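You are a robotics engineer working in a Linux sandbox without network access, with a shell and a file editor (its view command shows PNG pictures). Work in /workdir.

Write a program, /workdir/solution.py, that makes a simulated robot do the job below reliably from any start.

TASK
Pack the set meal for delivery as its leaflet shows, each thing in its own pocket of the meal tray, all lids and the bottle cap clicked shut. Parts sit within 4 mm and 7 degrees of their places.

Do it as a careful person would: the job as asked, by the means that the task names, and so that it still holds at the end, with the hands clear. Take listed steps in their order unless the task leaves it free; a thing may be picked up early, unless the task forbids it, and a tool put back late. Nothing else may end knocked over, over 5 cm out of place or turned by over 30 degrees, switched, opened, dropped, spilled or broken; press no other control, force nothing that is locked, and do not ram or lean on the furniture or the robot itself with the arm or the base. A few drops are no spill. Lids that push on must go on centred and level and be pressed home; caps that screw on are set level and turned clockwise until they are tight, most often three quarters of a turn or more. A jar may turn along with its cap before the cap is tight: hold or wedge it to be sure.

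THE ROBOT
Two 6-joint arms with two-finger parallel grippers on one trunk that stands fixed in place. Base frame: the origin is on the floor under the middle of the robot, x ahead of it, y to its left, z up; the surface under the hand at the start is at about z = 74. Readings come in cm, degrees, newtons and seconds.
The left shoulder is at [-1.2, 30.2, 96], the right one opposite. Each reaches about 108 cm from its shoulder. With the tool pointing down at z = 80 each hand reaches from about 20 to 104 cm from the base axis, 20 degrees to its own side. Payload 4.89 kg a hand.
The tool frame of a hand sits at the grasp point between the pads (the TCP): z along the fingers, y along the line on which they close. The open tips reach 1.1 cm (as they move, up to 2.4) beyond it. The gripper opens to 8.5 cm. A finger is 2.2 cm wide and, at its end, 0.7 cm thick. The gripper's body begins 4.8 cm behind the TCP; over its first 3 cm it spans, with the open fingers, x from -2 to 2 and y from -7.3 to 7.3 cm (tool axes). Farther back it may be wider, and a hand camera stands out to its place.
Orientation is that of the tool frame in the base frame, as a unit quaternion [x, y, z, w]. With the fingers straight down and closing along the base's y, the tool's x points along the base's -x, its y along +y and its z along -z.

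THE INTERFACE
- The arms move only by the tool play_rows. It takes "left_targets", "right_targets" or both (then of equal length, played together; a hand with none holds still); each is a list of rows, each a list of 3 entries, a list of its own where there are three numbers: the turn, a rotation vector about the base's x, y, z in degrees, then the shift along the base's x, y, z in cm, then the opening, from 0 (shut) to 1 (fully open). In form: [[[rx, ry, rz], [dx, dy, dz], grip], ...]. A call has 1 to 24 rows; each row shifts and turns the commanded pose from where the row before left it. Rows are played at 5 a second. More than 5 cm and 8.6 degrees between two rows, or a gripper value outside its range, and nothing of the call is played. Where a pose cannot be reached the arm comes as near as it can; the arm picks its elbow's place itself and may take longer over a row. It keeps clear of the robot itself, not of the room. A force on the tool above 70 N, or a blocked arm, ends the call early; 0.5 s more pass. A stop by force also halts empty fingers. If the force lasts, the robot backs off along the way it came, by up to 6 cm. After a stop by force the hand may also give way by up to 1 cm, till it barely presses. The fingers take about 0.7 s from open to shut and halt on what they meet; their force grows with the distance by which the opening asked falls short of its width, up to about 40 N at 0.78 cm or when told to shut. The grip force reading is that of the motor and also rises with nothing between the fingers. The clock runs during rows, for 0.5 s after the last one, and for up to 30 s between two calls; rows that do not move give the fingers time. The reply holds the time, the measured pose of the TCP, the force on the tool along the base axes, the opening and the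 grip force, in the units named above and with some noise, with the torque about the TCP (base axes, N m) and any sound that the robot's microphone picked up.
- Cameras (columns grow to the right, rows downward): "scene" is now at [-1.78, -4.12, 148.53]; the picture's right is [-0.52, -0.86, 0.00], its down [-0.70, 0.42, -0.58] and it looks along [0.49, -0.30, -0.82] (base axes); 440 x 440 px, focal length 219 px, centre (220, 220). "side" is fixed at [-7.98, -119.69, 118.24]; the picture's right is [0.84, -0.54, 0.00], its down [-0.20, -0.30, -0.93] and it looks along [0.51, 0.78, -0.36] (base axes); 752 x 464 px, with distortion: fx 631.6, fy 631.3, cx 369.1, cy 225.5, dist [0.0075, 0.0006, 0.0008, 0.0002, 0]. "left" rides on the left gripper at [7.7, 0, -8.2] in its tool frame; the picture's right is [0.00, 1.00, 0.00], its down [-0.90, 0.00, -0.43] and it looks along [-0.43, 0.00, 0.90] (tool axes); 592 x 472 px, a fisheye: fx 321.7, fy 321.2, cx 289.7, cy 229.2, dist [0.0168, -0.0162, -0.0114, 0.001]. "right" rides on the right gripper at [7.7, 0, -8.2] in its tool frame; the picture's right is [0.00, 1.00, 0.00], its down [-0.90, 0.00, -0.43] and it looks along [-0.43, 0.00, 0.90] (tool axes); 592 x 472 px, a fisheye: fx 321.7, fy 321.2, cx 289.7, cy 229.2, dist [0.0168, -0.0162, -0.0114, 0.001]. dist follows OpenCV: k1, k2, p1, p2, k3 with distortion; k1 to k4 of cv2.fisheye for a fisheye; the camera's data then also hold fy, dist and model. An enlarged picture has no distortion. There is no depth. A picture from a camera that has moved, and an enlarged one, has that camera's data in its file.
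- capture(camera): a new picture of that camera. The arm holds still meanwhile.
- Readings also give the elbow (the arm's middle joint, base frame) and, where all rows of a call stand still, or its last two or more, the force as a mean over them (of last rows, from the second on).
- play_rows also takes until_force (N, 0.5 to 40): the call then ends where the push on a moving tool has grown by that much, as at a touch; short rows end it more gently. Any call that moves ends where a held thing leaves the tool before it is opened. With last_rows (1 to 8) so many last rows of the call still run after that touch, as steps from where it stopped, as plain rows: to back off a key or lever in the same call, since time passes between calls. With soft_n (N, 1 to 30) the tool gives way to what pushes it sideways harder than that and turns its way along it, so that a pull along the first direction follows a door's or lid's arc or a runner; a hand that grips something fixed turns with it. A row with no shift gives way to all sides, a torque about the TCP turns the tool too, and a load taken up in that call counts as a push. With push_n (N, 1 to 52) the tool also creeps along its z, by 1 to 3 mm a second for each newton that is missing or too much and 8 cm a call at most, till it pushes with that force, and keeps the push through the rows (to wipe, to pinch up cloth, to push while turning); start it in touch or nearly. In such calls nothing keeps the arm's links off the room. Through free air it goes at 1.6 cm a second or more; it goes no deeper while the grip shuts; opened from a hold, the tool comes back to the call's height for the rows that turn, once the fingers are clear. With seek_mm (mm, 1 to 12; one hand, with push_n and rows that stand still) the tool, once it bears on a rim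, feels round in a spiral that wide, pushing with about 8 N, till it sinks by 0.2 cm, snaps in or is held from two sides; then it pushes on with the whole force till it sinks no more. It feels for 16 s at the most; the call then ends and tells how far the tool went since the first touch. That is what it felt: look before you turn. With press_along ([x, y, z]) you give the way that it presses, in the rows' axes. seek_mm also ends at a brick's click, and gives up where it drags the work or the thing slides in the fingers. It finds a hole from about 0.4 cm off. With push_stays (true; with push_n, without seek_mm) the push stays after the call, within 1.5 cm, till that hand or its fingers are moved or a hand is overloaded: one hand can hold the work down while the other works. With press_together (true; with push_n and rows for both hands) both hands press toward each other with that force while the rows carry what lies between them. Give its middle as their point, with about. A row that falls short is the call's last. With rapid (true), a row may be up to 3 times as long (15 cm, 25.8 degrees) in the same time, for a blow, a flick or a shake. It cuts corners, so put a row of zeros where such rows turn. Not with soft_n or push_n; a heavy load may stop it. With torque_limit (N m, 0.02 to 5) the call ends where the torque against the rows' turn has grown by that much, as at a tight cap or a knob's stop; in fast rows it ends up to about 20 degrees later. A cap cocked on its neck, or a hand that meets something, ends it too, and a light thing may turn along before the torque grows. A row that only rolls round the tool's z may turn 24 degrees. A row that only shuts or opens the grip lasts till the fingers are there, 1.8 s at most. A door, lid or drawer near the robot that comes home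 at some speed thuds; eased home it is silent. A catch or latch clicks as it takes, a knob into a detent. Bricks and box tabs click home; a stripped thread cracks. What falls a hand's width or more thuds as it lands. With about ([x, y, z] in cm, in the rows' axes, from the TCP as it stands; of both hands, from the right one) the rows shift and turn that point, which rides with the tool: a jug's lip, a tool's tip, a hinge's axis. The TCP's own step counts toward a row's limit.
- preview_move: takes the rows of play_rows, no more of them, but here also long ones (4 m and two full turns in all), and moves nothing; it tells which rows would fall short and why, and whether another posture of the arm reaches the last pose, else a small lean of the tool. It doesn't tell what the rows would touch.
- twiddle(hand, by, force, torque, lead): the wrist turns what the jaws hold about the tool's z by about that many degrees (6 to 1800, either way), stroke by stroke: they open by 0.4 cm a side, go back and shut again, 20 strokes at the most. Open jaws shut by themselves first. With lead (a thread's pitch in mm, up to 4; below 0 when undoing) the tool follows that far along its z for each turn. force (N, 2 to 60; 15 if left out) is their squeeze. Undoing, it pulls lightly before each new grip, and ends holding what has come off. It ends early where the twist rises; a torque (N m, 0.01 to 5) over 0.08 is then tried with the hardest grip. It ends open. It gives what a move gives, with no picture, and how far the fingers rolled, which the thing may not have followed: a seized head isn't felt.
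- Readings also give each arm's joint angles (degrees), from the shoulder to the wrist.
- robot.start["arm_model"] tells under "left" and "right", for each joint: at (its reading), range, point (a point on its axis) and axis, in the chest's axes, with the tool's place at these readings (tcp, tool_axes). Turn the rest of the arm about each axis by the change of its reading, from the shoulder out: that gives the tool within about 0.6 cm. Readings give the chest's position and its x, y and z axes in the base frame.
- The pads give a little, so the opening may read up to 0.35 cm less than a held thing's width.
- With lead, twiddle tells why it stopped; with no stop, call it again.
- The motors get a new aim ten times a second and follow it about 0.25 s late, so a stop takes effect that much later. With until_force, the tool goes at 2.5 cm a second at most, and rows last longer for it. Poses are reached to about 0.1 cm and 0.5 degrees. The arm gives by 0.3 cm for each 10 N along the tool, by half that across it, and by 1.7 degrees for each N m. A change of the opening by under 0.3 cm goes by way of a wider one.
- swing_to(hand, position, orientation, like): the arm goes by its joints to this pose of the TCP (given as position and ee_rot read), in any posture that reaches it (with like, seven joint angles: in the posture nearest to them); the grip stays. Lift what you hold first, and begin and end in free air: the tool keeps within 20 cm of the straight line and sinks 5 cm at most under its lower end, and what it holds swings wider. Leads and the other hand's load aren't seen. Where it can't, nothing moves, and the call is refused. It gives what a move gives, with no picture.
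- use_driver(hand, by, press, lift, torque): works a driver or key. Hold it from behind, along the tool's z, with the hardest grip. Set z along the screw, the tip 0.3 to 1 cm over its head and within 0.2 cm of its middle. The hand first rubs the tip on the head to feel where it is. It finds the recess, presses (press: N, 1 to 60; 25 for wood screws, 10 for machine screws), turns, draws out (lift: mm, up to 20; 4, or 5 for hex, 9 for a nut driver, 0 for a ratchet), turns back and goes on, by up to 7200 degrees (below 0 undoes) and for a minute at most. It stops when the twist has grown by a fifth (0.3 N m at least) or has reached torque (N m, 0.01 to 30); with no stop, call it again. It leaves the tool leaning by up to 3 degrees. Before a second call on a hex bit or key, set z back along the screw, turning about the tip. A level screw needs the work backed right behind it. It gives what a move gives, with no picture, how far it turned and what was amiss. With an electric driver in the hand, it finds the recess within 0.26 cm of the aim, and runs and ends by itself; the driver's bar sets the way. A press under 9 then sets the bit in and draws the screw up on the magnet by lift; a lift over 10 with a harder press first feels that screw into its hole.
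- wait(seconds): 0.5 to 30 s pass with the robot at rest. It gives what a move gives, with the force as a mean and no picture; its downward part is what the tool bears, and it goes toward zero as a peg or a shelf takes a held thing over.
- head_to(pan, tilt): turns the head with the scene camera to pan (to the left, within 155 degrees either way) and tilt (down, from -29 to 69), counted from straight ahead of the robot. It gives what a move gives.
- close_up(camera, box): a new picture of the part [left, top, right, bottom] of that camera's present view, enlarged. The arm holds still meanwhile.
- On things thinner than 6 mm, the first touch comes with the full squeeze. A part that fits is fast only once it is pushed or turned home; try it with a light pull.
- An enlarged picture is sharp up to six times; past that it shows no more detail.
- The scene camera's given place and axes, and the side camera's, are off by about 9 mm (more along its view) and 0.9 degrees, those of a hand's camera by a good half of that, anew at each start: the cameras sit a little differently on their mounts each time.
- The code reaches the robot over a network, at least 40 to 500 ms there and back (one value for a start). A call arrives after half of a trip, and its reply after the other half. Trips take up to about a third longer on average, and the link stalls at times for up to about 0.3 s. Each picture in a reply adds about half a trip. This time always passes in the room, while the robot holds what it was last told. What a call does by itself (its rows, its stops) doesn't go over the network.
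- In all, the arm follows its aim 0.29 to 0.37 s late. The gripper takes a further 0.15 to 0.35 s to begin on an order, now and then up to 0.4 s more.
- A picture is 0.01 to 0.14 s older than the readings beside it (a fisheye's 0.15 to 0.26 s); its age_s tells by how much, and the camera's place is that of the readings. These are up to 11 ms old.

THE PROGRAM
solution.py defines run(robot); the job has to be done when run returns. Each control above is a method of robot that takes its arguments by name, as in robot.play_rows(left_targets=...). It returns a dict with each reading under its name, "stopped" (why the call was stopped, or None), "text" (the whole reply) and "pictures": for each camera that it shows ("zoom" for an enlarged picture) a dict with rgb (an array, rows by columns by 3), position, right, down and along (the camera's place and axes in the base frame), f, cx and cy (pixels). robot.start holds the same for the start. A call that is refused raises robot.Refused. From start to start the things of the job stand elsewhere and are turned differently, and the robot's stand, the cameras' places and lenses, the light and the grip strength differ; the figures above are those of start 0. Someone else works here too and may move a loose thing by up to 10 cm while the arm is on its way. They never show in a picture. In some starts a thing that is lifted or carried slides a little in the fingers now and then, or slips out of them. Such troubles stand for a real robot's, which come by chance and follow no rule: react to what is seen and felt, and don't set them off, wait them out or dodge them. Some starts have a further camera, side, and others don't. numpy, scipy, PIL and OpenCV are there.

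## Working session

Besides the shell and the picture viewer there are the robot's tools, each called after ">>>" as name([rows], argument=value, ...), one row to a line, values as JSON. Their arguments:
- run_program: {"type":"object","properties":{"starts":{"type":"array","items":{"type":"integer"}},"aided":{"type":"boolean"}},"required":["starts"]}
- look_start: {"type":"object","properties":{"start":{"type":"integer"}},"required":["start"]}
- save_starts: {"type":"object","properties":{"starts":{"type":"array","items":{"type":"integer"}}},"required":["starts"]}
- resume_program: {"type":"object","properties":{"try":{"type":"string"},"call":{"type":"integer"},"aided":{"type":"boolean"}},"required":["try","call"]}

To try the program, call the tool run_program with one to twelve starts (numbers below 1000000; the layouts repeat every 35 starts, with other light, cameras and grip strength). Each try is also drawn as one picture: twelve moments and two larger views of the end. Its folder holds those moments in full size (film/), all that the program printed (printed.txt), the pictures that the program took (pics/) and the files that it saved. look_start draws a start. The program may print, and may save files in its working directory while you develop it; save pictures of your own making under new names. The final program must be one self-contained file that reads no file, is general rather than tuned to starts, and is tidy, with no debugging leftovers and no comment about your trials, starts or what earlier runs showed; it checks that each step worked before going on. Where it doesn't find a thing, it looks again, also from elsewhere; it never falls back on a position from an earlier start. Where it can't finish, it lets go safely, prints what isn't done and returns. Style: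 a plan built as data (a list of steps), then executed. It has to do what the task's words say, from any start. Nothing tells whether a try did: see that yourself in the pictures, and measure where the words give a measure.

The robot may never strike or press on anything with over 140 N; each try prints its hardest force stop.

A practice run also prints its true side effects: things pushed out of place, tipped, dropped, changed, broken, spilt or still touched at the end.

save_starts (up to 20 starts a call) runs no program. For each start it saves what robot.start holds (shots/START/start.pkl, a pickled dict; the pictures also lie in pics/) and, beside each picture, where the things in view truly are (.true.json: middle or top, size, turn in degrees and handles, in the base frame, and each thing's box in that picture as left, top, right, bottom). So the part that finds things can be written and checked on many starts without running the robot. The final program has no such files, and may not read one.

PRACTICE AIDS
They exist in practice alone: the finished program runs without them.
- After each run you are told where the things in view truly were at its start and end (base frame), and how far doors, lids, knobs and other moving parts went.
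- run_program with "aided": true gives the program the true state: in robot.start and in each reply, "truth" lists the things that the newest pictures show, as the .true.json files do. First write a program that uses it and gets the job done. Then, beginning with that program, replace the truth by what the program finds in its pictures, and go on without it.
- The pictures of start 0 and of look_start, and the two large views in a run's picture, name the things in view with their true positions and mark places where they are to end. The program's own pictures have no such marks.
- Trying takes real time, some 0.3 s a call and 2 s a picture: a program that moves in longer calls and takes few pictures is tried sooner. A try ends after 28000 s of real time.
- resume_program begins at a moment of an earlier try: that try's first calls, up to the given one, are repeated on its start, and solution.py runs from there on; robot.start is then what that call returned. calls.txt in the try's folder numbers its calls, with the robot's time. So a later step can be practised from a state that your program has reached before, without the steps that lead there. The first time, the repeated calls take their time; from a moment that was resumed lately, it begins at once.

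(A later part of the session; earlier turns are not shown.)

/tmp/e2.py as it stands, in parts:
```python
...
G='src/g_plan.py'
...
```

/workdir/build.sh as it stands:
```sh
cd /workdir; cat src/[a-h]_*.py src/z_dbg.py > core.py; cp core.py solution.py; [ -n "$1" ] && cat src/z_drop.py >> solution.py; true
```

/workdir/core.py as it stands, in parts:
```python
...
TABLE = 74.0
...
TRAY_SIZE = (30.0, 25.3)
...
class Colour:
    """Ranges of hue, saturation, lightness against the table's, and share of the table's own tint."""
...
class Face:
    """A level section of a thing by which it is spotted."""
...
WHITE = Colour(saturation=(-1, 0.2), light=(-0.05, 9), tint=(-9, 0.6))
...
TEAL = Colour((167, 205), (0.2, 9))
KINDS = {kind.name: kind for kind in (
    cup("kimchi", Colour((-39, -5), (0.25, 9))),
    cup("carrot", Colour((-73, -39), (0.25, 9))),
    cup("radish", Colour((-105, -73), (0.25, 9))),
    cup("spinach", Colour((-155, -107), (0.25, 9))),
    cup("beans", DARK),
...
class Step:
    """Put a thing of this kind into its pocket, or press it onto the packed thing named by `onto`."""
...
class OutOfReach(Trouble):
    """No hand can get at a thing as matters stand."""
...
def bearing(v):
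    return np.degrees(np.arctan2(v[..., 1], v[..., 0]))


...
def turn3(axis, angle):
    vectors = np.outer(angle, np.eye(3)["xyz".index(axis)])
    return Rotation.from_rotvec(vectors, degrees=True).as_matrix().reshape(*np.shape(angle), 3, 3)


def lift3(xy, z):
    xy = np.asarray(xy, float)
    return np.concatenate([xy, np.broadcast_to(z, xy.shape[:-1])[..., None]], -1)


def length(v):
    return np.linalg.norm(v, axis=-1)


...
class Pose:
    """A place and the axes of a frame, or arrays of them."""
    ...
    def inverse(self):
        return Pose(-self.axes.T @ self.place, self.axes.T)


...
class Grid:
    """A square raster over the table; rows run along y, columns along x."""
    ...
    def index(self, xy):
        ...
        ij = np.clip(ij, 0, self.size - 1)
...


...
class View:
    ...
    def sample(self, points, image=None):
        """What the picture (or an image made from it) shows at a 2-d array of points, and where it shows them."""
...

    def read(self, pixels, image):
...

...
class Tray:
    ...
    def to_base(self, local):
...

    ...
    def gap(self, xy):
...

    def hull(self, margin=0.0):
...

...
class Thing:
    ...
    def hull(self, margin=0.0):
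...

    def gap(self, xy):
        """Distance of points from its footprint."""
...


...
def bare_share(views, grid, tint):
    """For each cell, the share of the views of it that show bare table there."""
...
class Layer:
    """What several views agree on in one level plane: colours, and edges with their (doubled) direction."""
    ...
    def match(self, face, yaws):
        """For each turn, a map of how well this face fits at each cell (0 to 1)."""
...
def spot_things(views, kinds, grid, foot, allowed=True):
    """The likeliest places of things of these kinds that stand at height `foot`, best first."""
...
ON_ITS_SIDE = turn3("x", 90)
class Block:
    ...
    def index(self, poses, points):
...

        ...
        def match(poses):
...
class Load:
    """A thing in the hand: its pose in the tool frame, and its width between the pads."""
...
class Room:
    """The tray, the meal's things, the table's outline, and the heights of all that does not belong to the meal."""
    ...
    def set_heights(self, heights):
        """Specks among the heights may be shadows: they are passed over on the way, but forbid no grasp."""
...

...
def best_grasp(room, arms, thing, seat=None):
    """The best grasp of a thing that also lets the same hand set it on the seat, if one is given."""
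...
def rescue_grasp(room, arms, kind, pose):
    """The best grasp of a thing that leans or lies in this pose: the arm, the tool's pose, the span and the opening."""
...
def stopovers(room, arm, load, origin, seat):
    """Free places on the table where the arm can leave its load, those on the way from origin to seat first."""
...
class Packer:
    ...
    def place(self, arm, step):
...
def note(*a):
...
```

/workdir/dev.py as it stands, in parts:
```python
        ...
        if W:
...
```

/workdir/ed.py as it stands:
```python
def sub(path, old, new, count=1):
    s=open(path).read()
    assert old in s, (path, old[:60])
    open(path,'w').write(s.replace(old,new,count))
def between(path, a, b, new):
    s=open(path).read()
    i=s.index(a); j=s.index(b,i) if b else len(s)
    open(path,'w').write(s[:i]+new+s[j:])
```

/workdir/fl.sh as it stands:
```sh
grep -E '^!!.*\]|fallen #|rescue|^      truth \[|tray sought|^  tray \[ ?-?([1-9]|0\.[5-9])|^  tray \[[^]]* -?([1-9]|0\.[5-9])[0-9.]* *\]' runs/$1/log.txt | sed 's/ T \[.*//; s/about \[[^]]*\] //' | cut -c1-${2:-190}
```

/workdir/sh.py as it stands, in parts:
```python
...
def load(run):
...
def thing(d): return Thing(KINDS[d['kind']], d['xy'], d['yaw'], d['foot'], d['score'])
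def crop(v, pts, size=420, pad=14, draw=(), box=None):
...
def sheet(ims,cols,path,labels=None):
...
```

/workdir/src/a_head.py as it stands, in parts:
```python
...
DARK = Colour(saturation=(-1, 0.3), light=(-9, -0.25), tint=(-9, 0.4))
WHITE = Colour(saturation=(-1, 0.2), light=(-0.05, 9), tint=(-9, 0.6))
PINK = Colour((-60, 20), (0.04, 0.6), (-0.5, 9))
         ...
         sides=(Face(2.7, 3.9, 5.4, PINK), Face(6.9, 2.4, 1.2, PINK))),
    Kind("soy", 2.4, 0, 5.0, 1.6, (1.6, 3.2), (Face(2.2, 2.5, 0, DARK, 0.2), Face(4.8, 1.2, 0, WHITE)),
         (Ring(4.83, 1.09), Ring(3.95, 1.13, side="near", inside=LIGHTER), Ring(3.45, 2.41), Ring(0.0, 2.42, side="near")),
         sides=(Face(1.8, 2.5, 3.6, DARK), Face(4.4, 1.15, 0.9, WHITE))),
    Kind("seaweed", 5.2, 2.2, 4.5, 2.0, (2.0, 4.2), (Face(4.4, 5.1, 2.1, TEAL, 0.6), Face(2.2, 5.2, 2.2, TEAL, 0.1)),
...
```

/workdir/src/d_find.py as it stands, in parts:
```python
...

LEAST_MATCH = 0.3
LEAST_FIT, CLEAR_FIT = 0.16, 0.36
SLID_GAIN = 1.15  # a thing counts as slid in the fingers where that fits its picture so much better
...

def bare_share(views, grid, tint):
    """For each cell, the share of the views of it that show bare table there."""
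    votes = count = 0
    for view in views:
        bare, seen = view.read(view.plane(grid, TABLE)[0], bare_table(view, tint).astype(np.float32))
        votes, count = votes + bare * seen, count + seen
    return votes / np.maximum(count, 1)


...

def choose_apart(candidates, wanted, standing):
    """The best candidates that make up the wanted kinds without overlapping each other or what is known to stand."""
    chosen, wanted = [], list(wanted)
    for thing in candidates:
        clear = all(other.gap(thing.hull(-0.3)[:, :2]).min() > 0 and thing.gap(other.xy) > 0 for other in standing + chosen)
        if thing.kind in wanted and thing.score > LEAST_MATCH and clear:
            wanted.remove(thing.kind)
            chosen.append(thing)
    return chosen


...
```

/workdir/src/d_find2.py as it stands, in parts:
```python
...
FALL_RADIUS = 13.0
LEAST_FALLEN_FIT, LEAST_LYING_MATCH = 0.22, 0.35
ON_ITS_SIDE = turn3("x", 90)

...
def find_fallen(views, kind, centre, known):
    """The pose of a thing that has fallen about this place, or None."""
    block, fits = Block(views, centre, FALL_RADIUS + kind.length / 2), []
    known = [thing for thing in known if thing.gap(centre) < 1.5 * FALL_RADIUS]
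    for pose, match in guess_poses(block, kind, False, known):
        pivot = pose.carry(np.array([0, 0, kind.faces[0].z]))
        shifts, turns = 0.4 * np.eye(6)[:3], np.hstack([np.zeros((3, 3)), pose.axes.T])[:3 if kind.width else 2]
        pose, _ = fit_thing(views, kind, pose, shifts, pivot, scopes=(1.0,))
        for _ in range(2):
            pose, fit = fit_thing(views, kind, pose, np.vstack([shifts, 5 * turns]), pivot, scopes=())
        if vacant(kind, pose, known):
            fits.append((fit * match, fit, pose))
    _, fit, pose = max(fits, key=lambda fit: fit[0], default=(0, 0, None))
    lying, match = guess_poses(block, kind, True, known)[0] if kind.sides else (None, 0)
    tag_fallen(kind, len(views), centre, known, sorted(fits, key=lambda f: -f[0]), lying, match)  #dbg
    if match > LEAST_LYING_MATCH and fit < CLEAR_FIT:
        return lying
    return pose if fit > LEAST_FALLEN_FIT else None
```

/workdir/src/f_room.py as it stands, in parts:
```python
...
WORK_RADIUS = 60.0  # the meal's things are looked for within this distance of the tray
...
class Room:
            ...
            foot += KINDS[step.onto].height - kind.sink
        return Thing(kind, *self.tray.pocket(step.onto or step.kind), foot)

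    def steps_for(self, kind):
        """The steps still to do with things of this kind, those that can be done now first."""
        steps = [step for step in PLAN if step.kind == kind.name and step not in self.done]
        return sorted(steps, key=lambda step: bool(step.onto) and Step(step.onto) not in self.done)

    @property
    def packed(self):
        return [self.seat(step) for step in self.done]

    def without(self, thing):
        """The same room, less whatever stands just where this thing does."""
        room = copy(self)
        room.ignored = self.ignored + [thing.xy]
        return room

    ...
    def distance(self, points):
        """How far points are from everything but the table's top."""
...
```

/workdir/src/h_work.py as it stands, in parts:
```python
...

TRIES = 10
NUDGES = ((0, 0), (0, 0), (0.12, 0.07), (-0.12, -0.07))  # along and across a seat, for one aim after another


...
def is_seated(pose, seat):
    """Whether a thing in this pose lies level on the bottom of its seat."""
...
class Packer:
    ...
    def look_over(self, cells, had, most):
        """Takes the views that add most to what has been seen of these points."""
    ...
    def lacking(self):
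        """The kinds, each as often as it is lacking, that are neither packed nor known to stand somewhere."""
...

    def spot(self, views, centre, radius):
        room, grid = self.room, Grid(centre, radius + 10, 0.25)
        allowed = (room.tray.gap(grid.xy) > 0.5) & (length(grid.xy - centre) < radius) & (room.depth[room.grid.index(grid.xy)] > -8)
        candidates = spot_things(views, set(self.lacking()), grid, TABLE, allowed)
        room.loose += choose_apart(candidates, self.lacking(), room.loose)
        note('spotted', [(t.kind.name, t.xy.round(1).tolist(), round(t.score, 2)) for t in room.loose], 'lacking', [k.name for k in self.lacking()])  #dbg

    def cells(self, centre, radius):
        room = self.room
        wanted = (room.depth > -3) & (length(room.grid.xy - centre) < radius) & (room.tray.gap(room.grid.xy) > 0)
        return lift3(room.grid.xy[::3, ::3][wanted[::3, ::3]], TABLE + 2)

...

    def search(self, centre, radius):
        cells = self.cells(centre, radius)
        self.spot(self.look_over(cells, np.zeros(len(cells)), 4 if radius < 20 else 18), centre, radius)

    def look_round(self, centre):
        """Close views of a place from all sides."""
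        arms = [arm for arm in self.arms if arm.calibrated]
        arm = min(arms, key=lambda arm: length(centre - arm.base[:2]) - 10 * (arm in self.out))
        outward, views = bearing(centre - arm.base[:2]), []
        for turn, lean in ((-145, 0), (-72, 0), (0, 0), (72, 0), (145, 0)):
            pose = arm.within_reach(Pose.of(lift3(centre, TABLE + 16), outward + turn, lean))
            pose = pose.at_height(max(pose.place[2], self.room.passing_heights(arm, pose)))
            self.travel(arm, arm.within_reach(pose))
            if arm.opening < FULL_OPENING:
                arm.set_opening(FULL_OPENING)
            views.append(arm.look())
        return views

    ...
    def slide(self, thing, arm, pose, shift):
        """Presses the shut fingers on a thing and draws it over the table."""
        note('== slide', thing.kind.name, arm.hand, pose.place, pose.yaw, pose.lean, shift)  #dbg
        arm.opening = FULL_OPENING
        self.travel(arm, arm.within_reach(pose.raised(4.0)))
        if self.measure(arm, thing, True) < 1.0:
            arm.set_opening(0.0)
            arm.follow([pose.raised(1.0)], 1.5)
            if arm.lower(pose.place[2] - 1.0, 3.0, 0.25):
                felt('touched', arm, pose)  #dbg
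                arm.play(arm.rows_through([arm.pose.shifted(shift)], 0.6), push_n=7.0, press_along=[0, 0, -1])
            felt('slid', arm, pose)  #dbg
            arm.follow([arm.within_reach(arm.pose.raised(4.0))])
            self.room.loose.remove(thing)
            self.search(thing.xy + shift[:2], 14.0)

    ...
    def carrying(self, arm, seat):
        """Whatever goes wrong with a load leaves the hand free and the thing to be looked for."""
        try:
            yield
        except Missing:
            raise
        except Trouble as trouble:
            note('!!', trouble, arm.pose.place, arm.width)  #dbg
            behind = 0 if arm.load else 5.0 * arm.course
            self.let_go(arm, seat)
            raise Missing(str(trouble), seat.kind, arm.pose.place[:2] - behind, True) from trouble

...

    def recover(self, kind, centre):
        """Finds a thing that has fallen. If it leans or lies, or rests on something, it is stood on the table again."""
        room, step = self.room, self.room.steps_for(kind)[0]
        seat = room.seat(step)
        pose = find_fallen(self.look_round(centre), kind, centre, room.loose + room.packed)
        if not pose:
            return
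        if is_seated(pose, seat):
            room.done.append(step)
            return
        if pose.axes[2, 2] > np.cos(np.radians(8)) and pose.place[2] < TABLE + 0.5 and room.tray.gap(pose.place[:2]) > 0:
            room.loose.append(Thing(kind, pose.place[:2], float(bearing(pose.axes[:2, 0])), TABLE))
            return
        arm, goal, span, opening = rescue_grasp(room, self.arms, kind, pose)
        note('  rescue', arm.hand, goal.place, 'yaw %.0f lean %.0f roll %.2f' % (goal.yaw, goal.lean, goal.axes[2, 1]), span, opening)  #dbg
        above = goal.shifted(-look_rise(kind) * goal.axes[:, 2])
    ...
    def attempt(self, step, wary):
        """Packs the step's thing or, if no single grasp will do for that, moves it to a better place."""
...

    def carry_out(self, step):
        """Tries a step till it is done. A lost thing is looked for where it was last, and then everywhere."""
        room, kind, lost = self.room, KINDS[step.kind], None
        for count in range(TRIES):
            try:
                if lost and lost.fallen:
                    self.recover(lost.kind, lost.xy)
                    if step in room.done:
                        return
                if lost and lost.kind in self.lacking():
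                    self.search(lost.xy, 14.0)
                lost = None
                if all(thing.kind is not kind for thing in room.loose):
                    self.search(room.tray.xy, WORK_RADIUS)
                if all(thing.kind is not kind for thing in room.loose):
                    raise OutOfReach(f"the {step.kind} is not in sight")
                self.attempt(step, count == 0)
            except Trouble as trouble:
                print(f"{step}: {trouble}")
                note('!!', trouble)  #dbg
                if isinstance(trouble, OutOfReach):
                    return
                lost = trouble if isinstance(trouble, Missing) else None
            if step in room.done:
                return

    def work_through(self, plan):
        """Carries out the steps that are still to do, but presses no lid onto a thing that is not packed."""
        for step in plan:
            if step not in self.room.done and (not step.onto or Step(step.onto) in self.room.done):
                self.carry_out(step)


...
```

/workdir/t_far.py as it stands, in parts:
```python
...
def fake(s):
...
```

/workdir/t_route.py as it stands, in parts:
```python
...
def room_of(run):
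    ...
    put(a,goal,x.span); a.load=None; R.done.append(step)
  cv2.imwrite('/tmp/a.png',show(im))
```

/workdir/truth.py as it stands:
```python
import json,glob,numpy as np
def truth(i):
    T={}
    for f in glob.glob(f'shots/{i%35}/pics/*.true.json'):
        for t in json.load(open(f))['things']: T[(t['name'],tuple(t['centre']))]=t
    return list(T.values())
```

```bash
cd /workdir && cat > t_resc.py <<'E'
from t_route import *
R=Room(Tray(np.array([60.,-40]),0,75.6)); R.depth[:]=20; R.set_heights(np.zeros_like(R.heights)); A=list(fake(0).values())
for a in A: a.calibrated=True
for name in ('yoghurt','soy','seaweed'):
  k=KINDS[name]
  for xy in ((60,-10),(85,-10)):
    o=[]
    for yaw in range(0,360,45):
        ax=turn3('z',yaw)@ON_ITS_SIDE; pose=Pose(lift3(np.array(xy,float),74+(k.width or k.length)/2)-ax@(0,0,k.height/2),ax)
        try:
            arm,g,span,op=rescue_grasp(R,A,k,pose); L=Load(k,g.inverse()@pose,span)
            seat=R.seat(Step(name)); stop=next((s for s in stopovers(R,arm,L,g.place[:2],seat) if best_grasp(R,A,s,seat)),None)
            o.append('%s l%.0f s%.1f %s'%(arm.hand[0],g.lean,span,stop and round(length(stop.xy-xy))))
        except Trouble as e: o.append('--')
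    print(name,xy,o)
E
OPENBLAS_NUM_THREADS=1 python t_resc.py; sh fl.sh 016_start42 | grep -A3 '#136'
```

```text
yoghurt (60, -10) ['r l-22 s3.8 2', 'r l-22 s3.8 3', 'l l-22 s3.8 3', 'l l-22 s3.8 2', 'l l-22 s3.8 0', 'l l-22 s3.8 0', 'r l-22 s3.8 3', 'r l-22 s3.8 2']
yoghurt (85, -10) ['r l-22 s3.8 2', 'r l-22 s3.8 2', '--', 'l l-22 s3.8 1', 'l l-22 s3.8 1', 'l l-22 s3.8 1', 'r l-22 s3.8 1', 'r l-22 s3.8 2']
soy (60, -10) ['r l-22 s2.4 2', 'r l-22 s2.4 3', 'l l-22 s2.4 3', 'l l-22 s2.4 0', 'l l-22 s2.4 0', 'l l-22 s2.4 0', 'r l-22 s2.4 2', 'r l-22 s2.4 2']
soy (85, -10) ['r l-22 s2.4 2', 'r l-22 s2.4 2', '--', 'l l-30 s2.4 1', 'l l-22 s2.4 1', 'l l-22 s2.4 1', 'r l-22 s2.4 1', 'r l-22 s2.4 2']
seaweed (60, -10) ['r l-22 s5.2 2', 'r l-22 s5.2 3', 'l l-22 s5.2 3', 'l l-22 s5.2 2', 'l l-22 s5.2 0', 'l l-22 s5.2 0', 'r l-22 s5.2 2', 'r l-22 s5.2 2']
seaweed (85, -10) ['r l-22 s5.2 4', 'r l-22 s5.2 2', '--', '--', 'l l-22 s5.2 1', 'l l-22 s5.2 1', 'r l-22 s5.2 4', 'r l-22 s5.2 2']
  fallen #136 seaweed [(0.47, 0.26, [51.3, -15.4, 76.9], 38), (0.47, 0.25, [50.1, -15.7, 75.9], 6)] ('lying', np.float64(0.59), [51.7, -15.6, 74.9], 94)
      truth [([51.6, -15.3, 75.1], 90, 14.0)]
```

```bash
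cd /workdir && cat > t_ghost.py <<'E'
from t_route import *
import glob, collections
S=collections.defaultdict(list); G=collections.defaultdict(list)
for run in sorted(glob.glob('runs/01[58]_*')+glob.glob('runs/02[01]_*')):
    run=run[5:]; R,V,r=room_of(run); grid=Grid(R.tray.xy,70,0.25)
    allowed=(R.tray.gap(grid.xy)>0.5)&(length(grid.xy-R.tray.xy)<60)&(R.depth[R.grid.index(grid.xy)]>-8)
    C=spot_things(V,set(KINDS.values()),grid,TABLE,allowed)
    for k in KINDS.values():
        S[k.name].append(min(t.score for t in R.loose if t.kind is k))
        g=[t.score for t in C if t.kind is k and all(o.gap(t.hull(-0.3)[:,:2]).min()>0 and t.gap(o.xy)>0 for o in R.loose)]
        G[k.name].append(max(g,default=0))
np.set_printoptions(precision=2)
for k in S: print('%-9s true'%k,np.sort(S[k])[[0,1,2,len(S[k])//2]],'ghost',np.sort(G[k])[[-1,-2,-3,len(S[k])//2]])
E
OPENBLAS_NUM_THREADS=1 timeout 570 python t_ghost.py
```

```text
kimchi    true [0.84 0.84 0.85 0.87] ghost [0.34 0.33 0.32 0.25]
carrot    true [0.67 0.89 0.9  0.92] ghost [0.24 0.23 0.22 0.18]
radish    true [0.88 0.88 0.89 0.9 ] ghost [0.14 0.12 0.08 0.02]
spinach   true [0.82 0.83 0.84 0.89] ghost [0.01 0.01 0.01 0.  ]
beans     true [0.72 0.82 0.85 0.88] ghost [0.4  0.35 0.32 0.27]
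rice      true [0.81 0.82 0.85 0.87] ghost [0.47 0.46 0.45 0.42]
omelette  true [0.72 0.73 0.73 0.87] ghost [0.21 0.16 0.16 0.09]
cup lid   true [0.74 0.74 0.74 0.76] ghost [0.59 0.58 0.57 0.55]
tub lid   true [0.69 0.72 0.72 0.75] ghost [0.6  0.59 0.54 0.53]
roll      true [0.74 0.75 0.76 0.82] ghost [0.62 0.62 0.62 0.6 ]
yoghurt   true [0.81 0.81 0.82 0.88] ghost [0.04 0.   0.   0.  ]
soy       true [0.35 0.43 0.53 0.7 ] ghost [0.33 0.3  0.3  0.25]
seaweed   true [0.5  0.54 0.56 0.68] ghost [0.38 0.34 0.29 0.25]
cutlery   true [0.81 0.91 0.91 0.94] ghost [0.22 0.2  0.19 0.  ]
cap       true [0.81 0.84 0.86 0.88] ghost [0.44 0.43 0.42 0.38]
```

```bash
cd /workdir && for r in runs/01[568]_* runs/02[01]_*; do echo -n "$(basename $r):"; grep -m1 '^spotted' $r/log.txt | grep -oE "\('(soy|seaweed)', \[[^]]*\], [0-9.]+" | sed "s/.*'\(.*\)'.*, / \1 /" | tr -d '\n'; echo -n " | "; done; echo; cat dev.py | head -40
```

```text
015_start0: soy 0.82 seaweed 0.76 | 015_start1: seaweed 0.68 soy 0.43 | 015_start16: soy 0.78 seaweed 0.6 | 015_start17: soy 0.73 seaweed 0.72 | 015_start2: soy 0.76 seaweed 0.69 | 015_start9: seaweed 0.7 soy 0.57 | 016_start38: soy 0.72 seaweed 0.72 | 016_start40: soy 0.76 seaweed 0.65 | 016_start41: soy 0.8 seaweed 0.63 | 016_start42: soy 0.76 seaweed 0.71 | 016_start43: seaweed 0.66 soy 0.61 | 016_start47: soy 0.69 seaweed 0.63 | 018_start10: seaweed 0.56 soy 0.54 | 018_start13: seaweed 0.63 soy 0.35 | 018_start14: soy 0.61 seaweed 0.6 | 018_start15: soy 0.7 seaweed 0.65 | 018_start18: seaweed 0.75 soy 0.69 | 018_start19: soy 0.72 seaweed 0.72 | 020_start115: soy 0.66 seaweed 0.5 | 020_start73: seaweed 0.79 soy 0.76 | 020_start74: soy 0.7 seaweed 0.68 | 020_start76: soy 0.81 seaweed 0.63 | 020_start77: seaweed 0.67 soy 0.59 | 020_start78: seaweed 0.65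 soy 0.53 | 021_start108: seaweed 0.76 soy 0.69 | 021_start109: soy 0.8 seaweed 0.68 | 021_start113: soy 0.76 seaweed 0.67 | 021_start150: soy 0.65 seaweed 0.54 | 
import pickle,glob,time,numpy as np,cv2
from core import *
from truth import truth
from mont import mont
np.set_printoptions(precision=2,suppress=True,linewidth=170)
def load(d,verbose=False):
    S=pickle.load(open(d+'/survey.pkl','rb'))
    V=[View({'pictures':{h:p}},h,Pose(pl,ax),w,S['mounts'][h]) for tag,h,p,pl,ax,w in S['shots']]
    for h in HANDS:
        W=[v for v,sh in zip(V,S['shots']) if sh[1]==h]
        if W:
            c=colour_cast(W); 
            if verbose: print(h,c)
            for v in W: v.rebalance(c)
    return V,Tray(S['tray'][0],S['tray'][1],75.6)
def mosaic(V,grid,z,cos=0.62):
    P=lift3(grid.xy,z); L=[]
    for v in V:
        rgb,seen=v.sample(P); d=v.place-P
        seen&=d[...,2]/length(d)>cos
        rgb[~seen]=np.nan; L.append(rgb)
    L=np.array(L); return np.nan_to_num(np.nanmedian(L,0)),(~np.isnan(L[...,0])).sum(0)
def show(im): return np.clip(im,0,255).astype(np.uint8)[::-1,:,::-1].copy()
def sets():
    for d in sorted(glob.glob('runs/*/survey.pkl')):
        d=d[:-11]; yield int(d.split('start')[1]),d
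```

```bash
cd /workdir && cat > t_soy.py <<'E'
from t_route import *
ims=[];labs=[]
for run in ('018_start13','015_start1','020_start78','015_start0'):
    R,V,r=room_of(run); t=[t for t in R.loose if t.kind.name=='soy'][0]; g=Grid(t.xy,8,0.25); k=t.kind
    o=[]
    for f in k.faces:
        L=Layer(V,g,TABLE+f.z); c=g.size//2
        a=next(L.match(replace(f,crisp=1.0),[0]))[c,c]; b=next(L.match(replace(f,crisp=0.0),[0]))[c,c]
        o.append((round(float(a),2),round(float(b),2),L.colours[c,c].round(2).tolist()))
    bare=np.minimum(4*bare_share(V,g,0.4),1); gap=t.gap(g.xy)
    print(run,t.xy,o,'bare',bare[(gap>1)&(gap<2.5)].mean())
    W=sorted([v for v in V if v.sample(lift3(t.xy,77)[None,None])[1][0,0]],key=lambda v:length(v.place[:2]-t.xy))[:6]
    for v in W: ims.append(crop(v,t.hull(1.0),160,6)); labs.append('%.0f'%length(v.place[:2]-t.xy))
    while len(ims)%6: ims.append(np.zeros((160,160,3),np.uint8)); labs.append('')
sheet(ims,6,'/tmp/a.png',labs)
E
OPENBLAS_NUM_THREADS=1 python t_soy.py
```

```text
018_start13 [28.3 -0.1] [(0.02, 0.24, [0.03999999910593033, 0.009999999776482582, -0.20999999344348907, -0.11999999731779099]), (0.76, 0.94, [-0.0, -0.019999999552965164, 0.33000001311302185, -0.029999999329447746])] bare 0.6321212121212121
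015_start1 [43.3 45.9] [(0.12, 0.41, [0.05000000074505806, 0.0, -0.25, -0.1599999964237213]), (0.55, 0.63, [0.0, -0.009999999776482582, 0.46000000834465027, -0.03999999910593033])] bare 0.8532016946811868
020_start78 [34.  -4.3] [(0.19, 0.48, [0.07000000029802322, -0.05000000074505806, -0.14000000059604645, -0.3400000035762787]), (0.64, 0.77, [-0.0, -0.009999999776482582, 0.47999998927116394, -0.019999999552965164])] bare 0.9536348417207792
015_start0 [51.6 -8.7] [(0.35, 0.96, [0.05999999865889549, -0.019999999552965164, -0.25, -0.23000000417232513]), (0.72, 1.0, [0.0, -0.009999999776482582, 0.4699999988079071, -0.019999999552965164])] bare 0.8298599837662337
```

View /tmp/a.png

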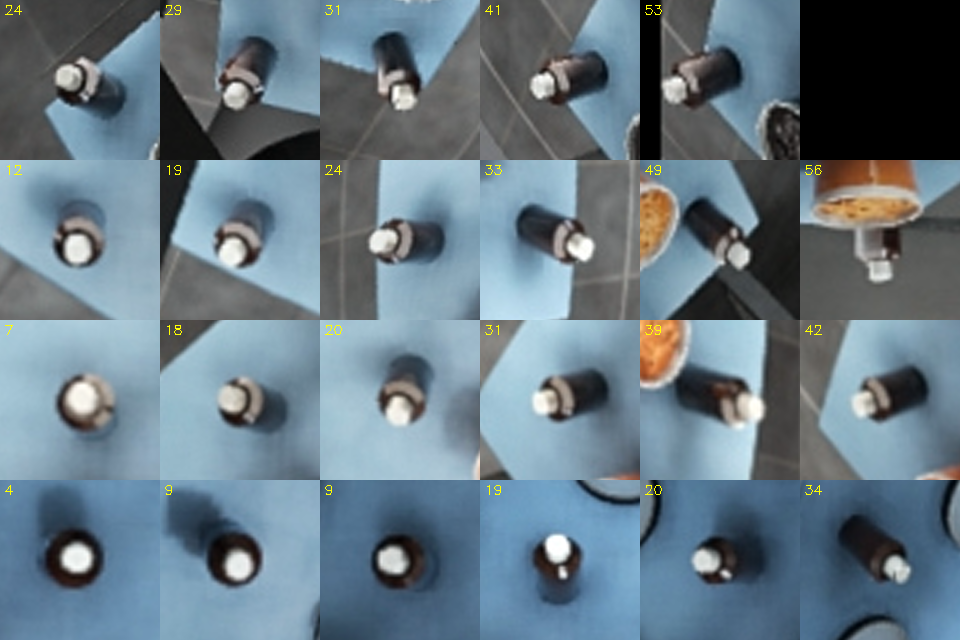

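```bash
cd /workdir && cat > t_var.py <<'E'
from t_route import *
import glob, collections, core
S=collections.defaultdict(list); G=collections.defaultdict(list)
D2=Colour(saturation=(-1,0.3),light=(-9,0.0),tint=(-9,0.4)); NB=Colour(saturation=(-1,0.3),tint=(-9,0.4)); neck=Face(4.8,1.2,0,WHITE)
soy,sea=KINDS['soy'],KINDS['seaweed']
VAR={'soy0':soy,'soy1':replace(soy,faces=(Face(2.2,2.5,0,D2,0.1),neck)),'soy2':replace(soy,faces=(Face(3.4,2.4,0,D2,0.5,0.5),neck)),
 'soy3':replace(soy,faces=(Face(1.0,2.4,0,D2,0.0,0.5),neck)),'soy4':replace(soy,faces=(Face(2.2,2.5,0,D2,0.0,0.5),Face(3.4,2.4,0,NB,0.7,0.0),neck)),
 'soy5':replace(soy,faces=(Face(2.2,2.5,0,D2,0.0,0.5),neck)),'soy6':replace(soy,faces=(Face(1.0,2.4,0,D2,0.0,0.7),Face(3.4,2.4,0,NB,0.6,0.5),neck)),
 'sea0':sea,'sea1':replace(sea,faces=(Face(4.4,5.1,2.1,TEAL,0.6,0.7),Face(2.2,5.2,2.2,TEAL,0.0,0.7))),'sea2':replace(sea,faces=(Face(4.4,5.1,2.1,TEAL,0.5),)),
 'sea3':replace(sea,faces=(Face(4.4,5.1,2.1,TEAL,0.7,0.0),Face(2.2,5.2,2.2,TEAL,0.0)))}
VAR={n:replace(k,name=n) for n,k in VAR.items()}
part=int(sys.argv[1])
for run in sorted(glob.glob('runs/01[568]_*')+glob.glob('runs/02[01]_*'))[part::2]:
    run=run[5:]; R,V,r=room_of(run); grid=Grid(R.tray.xy,70,0.25)
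    allowed=(R.tray.gap(grid.xy)>0.5)&(length(grid.xy-R.tray.xy)<60)&(R.depth[R.grid.index(grid.xy)]>-8)
    C=spot_things(V,set(VAR.values()),grid,TABLE,allowed)
    for n,k in VAR.items():
        t0=[t for t in R.loose if t.kind.name[:3]==n[:3]][0]
        S[n].append(max([t.score for t in C if t.kind is k and length(t.xy-t0.xy)<1],default=0))
        G[n].append(max([t.score for t in C if t.kind is k and all(o.gap(t.hull(-0.3)[:,:2]).min()>0 and t.gap(o.xy)>0 for o in R.loose)],default=0))
pickle.dump((dict(S),dict(G)),open('/tmp/var%d.pkl'%part,'wb'))
E
cat > t_var2.py <<'E'
import pickle, numpy as np
np.set_printoptions(precision=2)
P=[pickle.load(open('/tmp/var%d.pkl'%i,'rb')) for i in (0,1)]
for k in P[0][0]:
    S,G=(np.r_[P[0][j][k],P[1][j][k]] for j in (0,1)); print('%-6s true'%k,np.sort(S)[[0,1,2,len(S)//2]],'ghost',np.sort(G)[[-1,-2,-3,len(S)//2]],'margin',np.sort(S-G)[:3])
E
export OPENBLAS_NUM_THREADS=1; python t_var.py 0 & python t_var.py 1; wait; python t_var2.py
```

```text
soy0   true [0.35 0.43 0.53 0.72] ghost [0.36 0.33 0.3  0.25] margin [0.08 0.2  0.27]
soy1   true [0.59 0.64 0.66 0.8 ] ghost [0.4  0.39 0.38 0.3 ] margin [0.31 0.34 0.37]
soy2   true [0.54 0.54 0.55 0.66] ghost [0.37 0.35 0.34 0.27] margin [0.25 0.25 0.26]
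soy3   true [0.   0.59 0.6  0.72] ghost [0.54 0.51 0.49 0.36] margin [-0.34  0.16  0.18]
soy4   true [0.65 0.66 0.66 0.7 ] ghost [0.45 0.37 0.37 0.29] margin [0.24 0.31 0.33]
soy5   true [0.73 0.78 0.79 0.87] ghost [0.5  0.49 0.47 0.38] margin [0.33 0.35 0.35]
soy6   true [0.44 0.54 0.56 0.65] ghost [0.36 0.36 0.33 0.22] margin [0.21 0.28 0.3 ]
sea0   true [0.5  0.54 0.56 0.67] ghost [0.38 0.34 0.29 0.23] margin [0.11 0.2  0.26]
sea1   true [0.63 0.67 0.67 0.76] ghost [0.53 0.52 0.36 0.26] margin [0.1  0.15 0.31]
sea2   true [0.59 0.65 0.65 0.7 ] ghost [0.55 0.53 0.42 0.24] margin [0.12 0.15 0.24]
sea3   true [0.54 0.6  0.61 0.72] ghost [0.52 0.48 0.3  0.25] margin [0.03 0.11 0.31]
```

```bash
cd /workdir && cat > t_sea.py <<'E'
from t_route import *
import glob
ims=[];labs=[]
for run in ('020_start115','018_start10','021_start150','015_start0'):
    R,V,r=room_of(run); k=KINDS['seaweed']; grid=Grid(R.tray.xy,70,0.25)
    allowed=(R.tray.gap(grid.xy)>0.5)&(length(grid.xy-R.tray.xy)<60)&(R.depth[R.grid.index(grid.xy)]>-8)
    C=spot_things(V,{k},grid,TABLE,allowed); t0=[t for t in R.loose if t.kind is k][0]
    gh=[t for t in C if all(o.gap(t.hull(-0.3)[:,:2]).min()>0 and t.gap(o.xy)>0 for o in R.loose)][0]
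    for t in (t0,gh):
        g=Grid(t.xy,8,0.25); c=g.size//2; o=[]
        for f in k.faces:
            L=Layer(V,g,TABLE+f.z); a=next(L.match(replace(f,crisp=1.0),[t.yaw]))[c,c]; b=next(L.match(replace(f,crisp=0.0),[t.yaw]))[c,c]
            col=L.colours[c-1:c+2,c-1:c+2].mean((0,1)); o.append('edge %.2f blob %.2f hue %.0f sat %.2f light %.2f'%(a,b,bearing(col[:2])%360,length(col[:2]),col[2]))
        print(run,t.xy,'%.2f'%t.score,o)
        W=sorted([v for v in V if v.sample(lift3(t.xy,77)[None,None])[1][0,0]],key=lambda v:length(v.place[:2]-t.xy))[:3]
        for v in W: ims.append(crop(v,t.hull(1.5),160,6)); labs.append('%.0f'%length(v.place[:2]-t.xy))
        while len(ims)%3: ims.append(np.zeros((160,160,3),np.uint8)); labs.append('')
sheet(ims,6,'/tmp/a.png',labs)
E
OPENBLAS_NUM_THREADS=1 python t_sea.py
```

```text
020_start115 [ 85.2 -34.9] 0.50 ['edge 0.57 blob 0.72 hue 184 sat 0.48 light -0.05', 'edge 0.25 blob 0.42 hue 199 sat 0.32 light -0.62']
020_start115 [ 85.5 -32.6] 0.38 ['edge 0.31 blob 0.52 hue 203 sat 0.28 light -0.63', 'edge 0.38 blob 0.39 hue 188 sat 0.23 light -0.97']
018_start10 [ 84.9 -35.2] 0.56 ['edge 0.55 blob 0.71 hue 184 sat 0.31 light 0.03', 'edge 0.19 blob 0.57 hue 186 sat 0.33 light -0.37']
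018_start10 [ 85.4 -33. ] 0.29 ['edge 0.48 blob 0.58 hue 183 sat 0.30 light -0.87', 'edge 0.30 blob 0.15 hue 170 sat 0.21 light -0.88']
021_start150 [ 85.2 -34.8] 0.54 ['edge 0.57 blob 0.72 hue 182 sat 0.41 light -0.02', 'edge 0.22 blob 0.51 hue 190 sat 0.40 light -0.57']
021_start150 [ 85.5 -32.6] 0.34 ['edge 0.35 blob 0.67 hue 191 sat 0.30 light -0.89', 'edge 0.32 blob 0.24 hue 173 sat 0.24 light -1.00']
015_start0 [ 34.1 -76.9] 0.76 ['edge 0.62 blob 0.94 hue 180 sat 0.38 light 0.03', 'edge 0.23 blob 0.90 hue 179 sat 0.36 light -0.04']
015_start0 [38.1 -8.9] 0.29 ['edge 0.11 blob 0.26 hue 162 sat 0.31 light -0.28', 'edge 0.08 blob 0.67 hue 183 sat 0.30 light -0.24']
```

View /tmp/a.png

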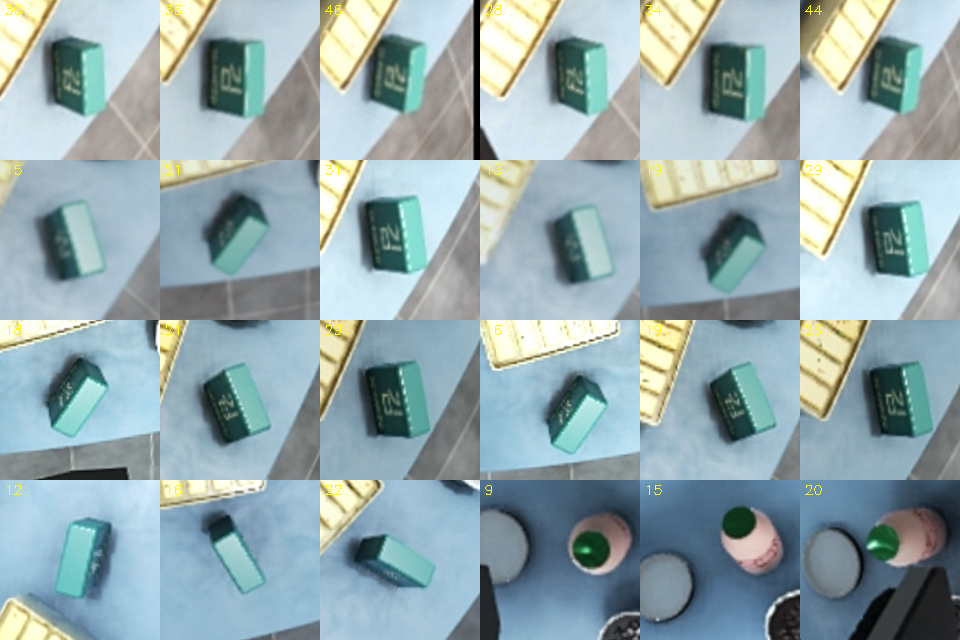

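```bash
cd /workdir && python - <<'E'
from ed import *
A='src/a_head.py'
sub(A,'WHITE = Colour(','GLOSSY_DARK = replace(DARK, light=(-9, 0.0))\nWHITE = Colour(')
sub(A,'Face(2.2, 2.5, 0, DARK, 0.2)','Face(2.2, 2.5, 0, GLOSSY_DARK, 0.05, 0.5)')
sub(A,'Face(1.8, 2.5, 3.6, DARK)','Face(1.8, 2.5, 3.6, GLOSSY_DARK)')
s=open('t_ghost.py').read()
s=s.replace("R.depth[R.grid.index(grid.xy)]>-8)","R.depth[R.grid.index(grid.xy)]>0)&(R.distances[0][R.grid.index(grid.xy)]>0.5)").replace("S[k.name].append(min(t.score for t in R.loose if t.kind is k))","S[k.name].append(min(max([c.score for c in C if c.kind is k and length(c.xy-t.xy)<1],default=0) for t in R.loose if t.kind is k))").replace("+glob.glob('runs/02[01]_*'))","+glob.glob('runs/020_*'))")
open('t_ghost.py','w').write(s)
E
sh build.sh; OPENBLAS_NUM_THREADS=1 timeout 570 python t_ghost.py
```

```text
kimchi    true [0.84 0.84 0.85 0.87] ghost [0.16 0.1  0.09 0.02]
carrot    true [0.67 0.89 0.9  0.92] ghost [0.04 0.04 0.03 0.02]
radish    true [0.88 0.89 0.89 0.91] ghost [0.14 0.07 0.02 0.  ]
spinach   true [0.82 0.85 0.85 0.89] ghost [0. 0. 0. 0.]
beans     true [0.72 0.83 0.86 0.88] ghost [0.4  0.32 0.31 0.24]
rice      true [0.81 0.82 0.85 0.87] ghost [0.41 0.4  0.4  0.25]
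omelette  true [0.73 0.73 0.74 0.87] ghost [0.15 0.15 0.15 0.09]
cup lid   true [0.74 0.75 0.75 0.76] ghost [0.57 0.51 0.4  0.  ]
tub lid   true [0.69 0.72 0.72 0.75] ghost [0.43 0.42 0.42 0.4 ]
roll      true [0.75 0.76 0.76 0.82] ghost [0.52 0.5  0.41 0.31]
yoghurt   true [0.81 0.81 0.82 0.88] ghost [0.04 0.   0.   0.  ]
soy       true [0.69 0.7  0.72 0.82] ghost [0.44 0.43 0.38 0.31]
seaweed   true [0.5  0.56 0.6  0.67] ghost [0.38 0.29 0.29 0.25]
cutlery   true [0.81 0.9  0.91 0.94] ghost [0.24 0.19 0.19 0.  ]
cap       true [0.81 0.84 0.86 0.88] ghost [0.29 0.23 0.22 0.08]
```

```bash
cd /workdir && cat > /tmp/e3.py <<'E'
from ed import *
W='src/h_work.py'; D='src/d_find.py'; D2='src/d_find2.py'; R='src/f_room.py'
sub(D,'LEAST_MATCH = 0.3\n','LEAST_MATCH, CLEAR_MATCH = 0.3, 0.56\n')
sub(D,'''def bare_share(views, grid, tint):''','''def bare_share(views, grid, tint, unseen=0.0):''')
sub(D,'''    return votes / np.maximum(count, 1)
''','''    return np.where(count > 0, votes / np.maximum(count, 1), unseen)
''')
sub(D,'def choose_apart(candidates, wanted, standing):','def choose_apart(candidates, wanted, standing, least):')
sub(D,'thing.score > LEAST_MATCH and clear','thing.score > least and clear')
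sub(D2,'LEAST_FALLEN_FIT, LEAST_LYING_MATCH = 0.22, 0.35\n','LEAST_SURENESS = 0.6\n')
sub(D2,'"""The pose of a thing that has fallen about this place, or None."""','"""The likeliest pose of a thing that has fallen about this place, and how sure that is (1 for a clear sight)."""')
between(D2,'    if match > LEAST_LYING_MATCH',None,'''    return (lying, match / CLEAR_MATCH) if match / CLEAR_MATCH > fit / CLEAR_FIT < 1 else (pose, fit / CLEAR_FIT)
''')
sub(R,'''    @property
    def solids(self):''','''    def strays(self, views):
        """The middles of the patches where something unknown has come to cover the table, the largest first."""
        free = (self.heights == 0) & (self.depth > 2) & (self.distance(lift3(self.grid.xy, TABLE + 0.5)) > 1.0)
        labels, count = ndimage.label(free & (bare_share(views, self.grid, 0.33, unseen=1.0) < 0.15))
        patches = sorted((self.grid.xy[labels == label + 1] for label in range(count)), key=len, reverse=True)
        return [patch.mean(0) for patch in patches]

    @property
    def solids(self):''')
between(W,'    def spot(self','    def cells(','''    def spot(self, views, centre, radius, strict=False):
        """Notes the lacking things that the views show; if strict, only clear ones that stand where the table was free."""
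        room, grid = self.room, Grid(centre, radius + 10, 0.25)
        cells = room.grid.index(grid.xy)
        allowed = (room.tray.gap(grid.xy) > 0.5) & (length(grid.xy - centre) < radius)
        allowed &= room.distances[0][cells] > 0.5 if strict else room.depth[cells] > -8
        candidates = spot_things(views, set(self.lacking()), grid, TABLE, allowed)
        room.loose += choose_apart(candidates, self.lacking(), room.loose, CLEAR_MATCH if strict else LEAST_MATCH)
        note('spotted', [(t.kind.name, t.xy.round(1).tolist(), round(t.score, 2)) for t in room.loose], 'lacking', [k.name for k in self.lacking()])  #dbg

''')
between(W,'    def search(self','    def look_round(','''    def search(self, centre, radius, strict=False):
        cells = self.cells(centre, radius)
        views = self.look_over(cells, np.zeros(len(cells)), 18 if radius > NEARBY else 4)
        self.spot(views, centre, radius, strict)
        return views

''')
sub(W,'self.search(thing.xy + shift[:2], 14.0)','self.search(thing.xy + shift[:2], NEARBY)')
sub(W,'TRIES = 10\n','TRIES = 10\nNEARBY = 14.0  # a thing that is not where it had been is first looked for within this distance\n')
sub(W,'5.0 * arm.course','7.0 * arm.course')
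between(W,'    def recover(self','        if is_seated(pose','''    def recover(self, kind, centre, enough):
        """Finds a thing that has fallen: about the place, standing anywhere, or wherever else it may have come to rest."""
        room, sights = self.room, []

        def examine(place):
            sights.append(find_fallen(self.look_round(place), kind, place, room.loose + room.packed))
            return sights[-1][1] > enough

        if not examine(centre):
            views = self.search(centre, WORK_RADIUS, strict=True)
            if kind not in self.lacking():
                return
            note('  strays', [s.round(1).tolist() for s in room.strays(views)])  #dbg
            halves = room.tray.to_base(np.outer((-0.25, 0.25), (TRAY_SIZE[0], 0)))
            places = room.strays(views)[:3] + [half for half in halves if length(half - centre) < 25]
            any(examine(place) for place in sorted(places, key=lambda place: length(place - centre)))
        pose, sureness = max(sights, key=lambda sight: sight[1])
        if sureness > LEAST_SURENESS:
            self.set_right(kind, pose)

    def set_right(self, kind, pose):
        """Takes note of a fallen thing. If it leans or lies, or rests on something, it is stood on the table again."""
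        room, step = self.room, self.room.steps_for(kind)[0]
        seat = room.seat(step)
''')
between(W,'    def carry_out(self','    def work_through(','''    def carry_out(self, step):
        """Tries a step till it is done. A lost thing is looked for where it was last, and then everywhere."""
        room, kind, lost, fallen = self.room, KINDS[step.kind], None, set()
        for count in range(TRIES):
            try:
                if lost and lost.kind in fallen:
                    self.recover(lost.kind, lost.xy, max(1.1 - 0.1 * count, LEAST_SURENESS))
                    if step in room.done:
                        return
                if lost and lost.kind in self.lacking():
                    self.search(lost.xy, NEARBY)
                lost = None
                if all(thing.kind is not kind for thing in room.loose):
                    self.search(room.tray.xy, WORK_RADIUS)
                if all(thing.kind is not kind for thing in room.loose):
                    raise OutOfReach(f"the {step.kind} is not in sight")
                self.attempt(step, count == 0)
            except Trouble as trouble:
                print(f"{step}: {trouble}")
                note('!!', trouble)  #dbg
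                if isinstance(trouble, OutOfReach):
                    return
                lost = trouble if isinstance(trouble, Missing) else None
                if lost and lost.fallen:
                    fallen.add(lost.kind)
            if step in room.done:
                return

''')
E
python /tmp/e3.py && sh build.sh && python lint.py && cat > t_stray.py <<'E'
from t_route import *
import glob
for run in sorted(glob.glob('runs/020_*')+glob.glob('runs/018_*'))[::2]:
    R,V,r=room_of(run[5:]); print(run,'none:',[s.round(0).tolist() for s in R.strays(V)],end=' | ')
    for name in ('cap','yoghurt','cup lid','soy'):
        L=list(R.loose); t=[t for t in L if t.kind.name==name][0]; R.loose.remove(t)
        S=R.strays(V); print(name,[i for i,s in enumerate(S) if length(s-t.xy)<3],end=' '); R.loose=L
    print()
E
OPENBLAS_NUM_THREADS=1 python t_stray.py
```

```text
undefined set()
unused []
runs/018_start10 none: [[96.0, -36.0], [35.0, 18.0], [61.0, 47.0], [45.0, 21.0], [131.0, 5.0], [86.0, -38.0], [37.0, 9.0], [56.0, 54.0], [111.0, 3.0], [29.0, 20.0], [95.0, -33.0], [110.0, 5.0], [109.0, 7.0], [102.0, 10.0], [40.0, 11.0], [104.0, 11.0], [69.0, 44.0], [89.0, -34.0], [94.0, -34.0], [96.0, -27.0], [73.0, -22.0], [80.0, -15.0], [99.0, -1.0], [98.0, -0.0], [94.0, 3.0], [93.0, 4.0], [108.0, 9.0], [107.0, 11.0], [51.0, 12.0], [106.0, 12.0], [29.0, 18.0], [75.0, 21.0], [117.0, 21.0], [72.0, 24.0], [71.0, 25.0], [70.0, 26.0], [111.0, 27.0], [71.0, 48.0], [54.0, 54.0], [77.0, 60.0], [74.0, 63.0]] | cap [4] yoghurt [1] cup lid [0] soy [0] 
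runs/018_start14 none: [[96.0, -17.0], [80.0, 21.0], [70.0, -39.0], [57.0, 30.0], [34.0, 27.0], [42.0, -52.0], [83.0, 12.0], [44.0, 25.0], [37.0, 39.0], [67.0, 39.0], [62.0, -23.0], [57.0, 13.0], [60.0, 13.0], [87.0, 14.0], [89.0, 15.0], [91.0, 16.0], [46.0, 39.0], [70.0, -46.0], [32.0, -43.0], [39.0, -36.0], [97.0, -34.0], [58.0, -33.0], [40.0, -30.0], [62.0, -30.0], [39.0, -28.0], [32.0, -27.0], [64.0, -26.0], [63.0, -25.0], [35.0, 6.0], [33.0, 7.0], [80.0, 11.0], [41.0, 14.0], [97.0, 18.0], [37.0, 25.0], [53.0, 30.0], [34.0, 38.0], [39.0, 38.0]] | cap [6] yoghurt [1] cup lid [2, 3] soy [2] 
runs/018_start18 none: [[74.0, 13.0], [70.0, -52.0], [56.0, 30.0], [85.0, 5.0], [60.0, 20.0], [67.0, 29.0], [67.0, 22.0], [79.0, -22.0], [103.0, 38.0], [59.0, 38.0], [61.0, -51.0], [54.0, -33.0], [93.0, -30.0], [85.0, 10.0], [70.0, 20.0], [114.0, -66.0], [117.0, -55.0], [68.0, -49.0], [63.0, -40.0], [57.0, -39.0], [90.0, -38.0], [91.0, -35.0], [92.0, -32.0], [74.0, -31.0], [76.0, -31.0], [94.0, -26.0], [94.0, -23.0], [85.0, -13.0], [85.0, -8.0], [85.0, -5.0], [85.0, -0.0], [56.0, 20.0], [63.0, 29.0], [89.0, 29.0], [88.0, 30.0], [99.0, 34.0], [77.0, 35.0], [101.0, 35.0], [102.0, 36.0], [57.0, 37.0]] | cap [10] yoghurt [3] cup lid [1, 4] soy [1] 
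runs/020_start115 none: [[86.0, -38.0], [61.0, 47.0], [46.0, 22.0], [35.0, 19.0], [96.0, -36.0], [37.0, 10.0], [30.0, 21.0], [92.0, -41.0], [92.0, -34.0], [111.0, 2.0], [110.0, 4.0], [109.0, 6.0], [108.0, 9.0], [103.0, 11.0], [105.0, 12.0], [112.0, 25.0], [55.0, 55.0], [91.0, -33.0], [94.0, -33.0], [87.0, -32.0], [90.0, -32.0], [95.0, -32.0], [89.0, -31.0], [74.0, -29.0], [96.0, -27.0], [92.0, -24.0], [72.0, -23.0], [89.0, -22.0], [73.0, -21.0], [76.0, -16.0], [80.0, -15.0], [99.0, -1.0], [98.0, -0.0], [94.0, 3.0], [93.0, 4.0], [102.0, 10.0], [39.0, 11.0], [107.0, 11.0], [33.0, 17.0], [43.0, 20.0], [117.0, 21.0], [73.0, 23.0], [72.0, 24.0], [71.0, 25.0], [70.0, 26.0], [69.0, 27.0], [110.0, 28.0], [69.0, 46.0], [57.0, 54.0]] | cap [5] yoghurt [1] cup lid [0] soy [0] 
runs/020_start74 none: [[93.0, 35.0], [106.0, -30.0], [66.0, 21.0], [56.0, 25.0], [68.0, 30.0], [80.0, -29.0], [54.0, 12.0], [88.0, 1.0], [57.0, 31.0], [66.0, -39.0], [106.0, -34.0], [89.0, -25.0], [78.0, -23.0], [67.0, -40.0], [100.0, -38.0], [101.0, -37.0], [103.0, -36.0], [104.0, -35.0], [88.0, -31.0], [117.0, -28.0], [60.0, -26.0], [87.0, -11.0], [56.0, 11.0], [79.0, 12.0], [66.0, 13.0], [62.0, 20.0], [60.0, 24.0], [63.0, 29.0], [93.0, 29.0], [64.0, 30.0], [54.0, 39.0], [58.0, 39.0], [65.0, 39.0]] | cap [6] yoghurt [0] cup lid [0] soy [0] 
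runs/020_start77 none: [[68.0, 41.0], [101.0, -1.0], [39.0, 27.0], [62.0, 30.0], [53.0, 28.0], [52.0, 35.0], [48.0, -48.0], [54.0, -48.0], [80.0, -30.0], [64.0, -25.0], [91.0, -26.0], [54.0, -36.0], [94.0, -28.0], [40.0, 36.0], [44.0, -35.0], [61.0, -16.0], [55.0, 19.0], [56.0, 26.0], [86.0, 26.0], [40.0, 43.0], [40.0, -31.0], [76.0, -30.0], [38.0, -15.0], [98.0, -15.0], [98.0, -13.0], [58.0, 19.0], [90.0, 27.0], [64.0, 28.0], [38.0, 34.0], [44.0, 34.0], [38.0, 35.0], [42.0, 35.0], [50.0, 35.0], [58.0, 43.0], [46.0, 44.0]] | cap [4] yoghurt [0] cup lid [0] soy [4] 
```

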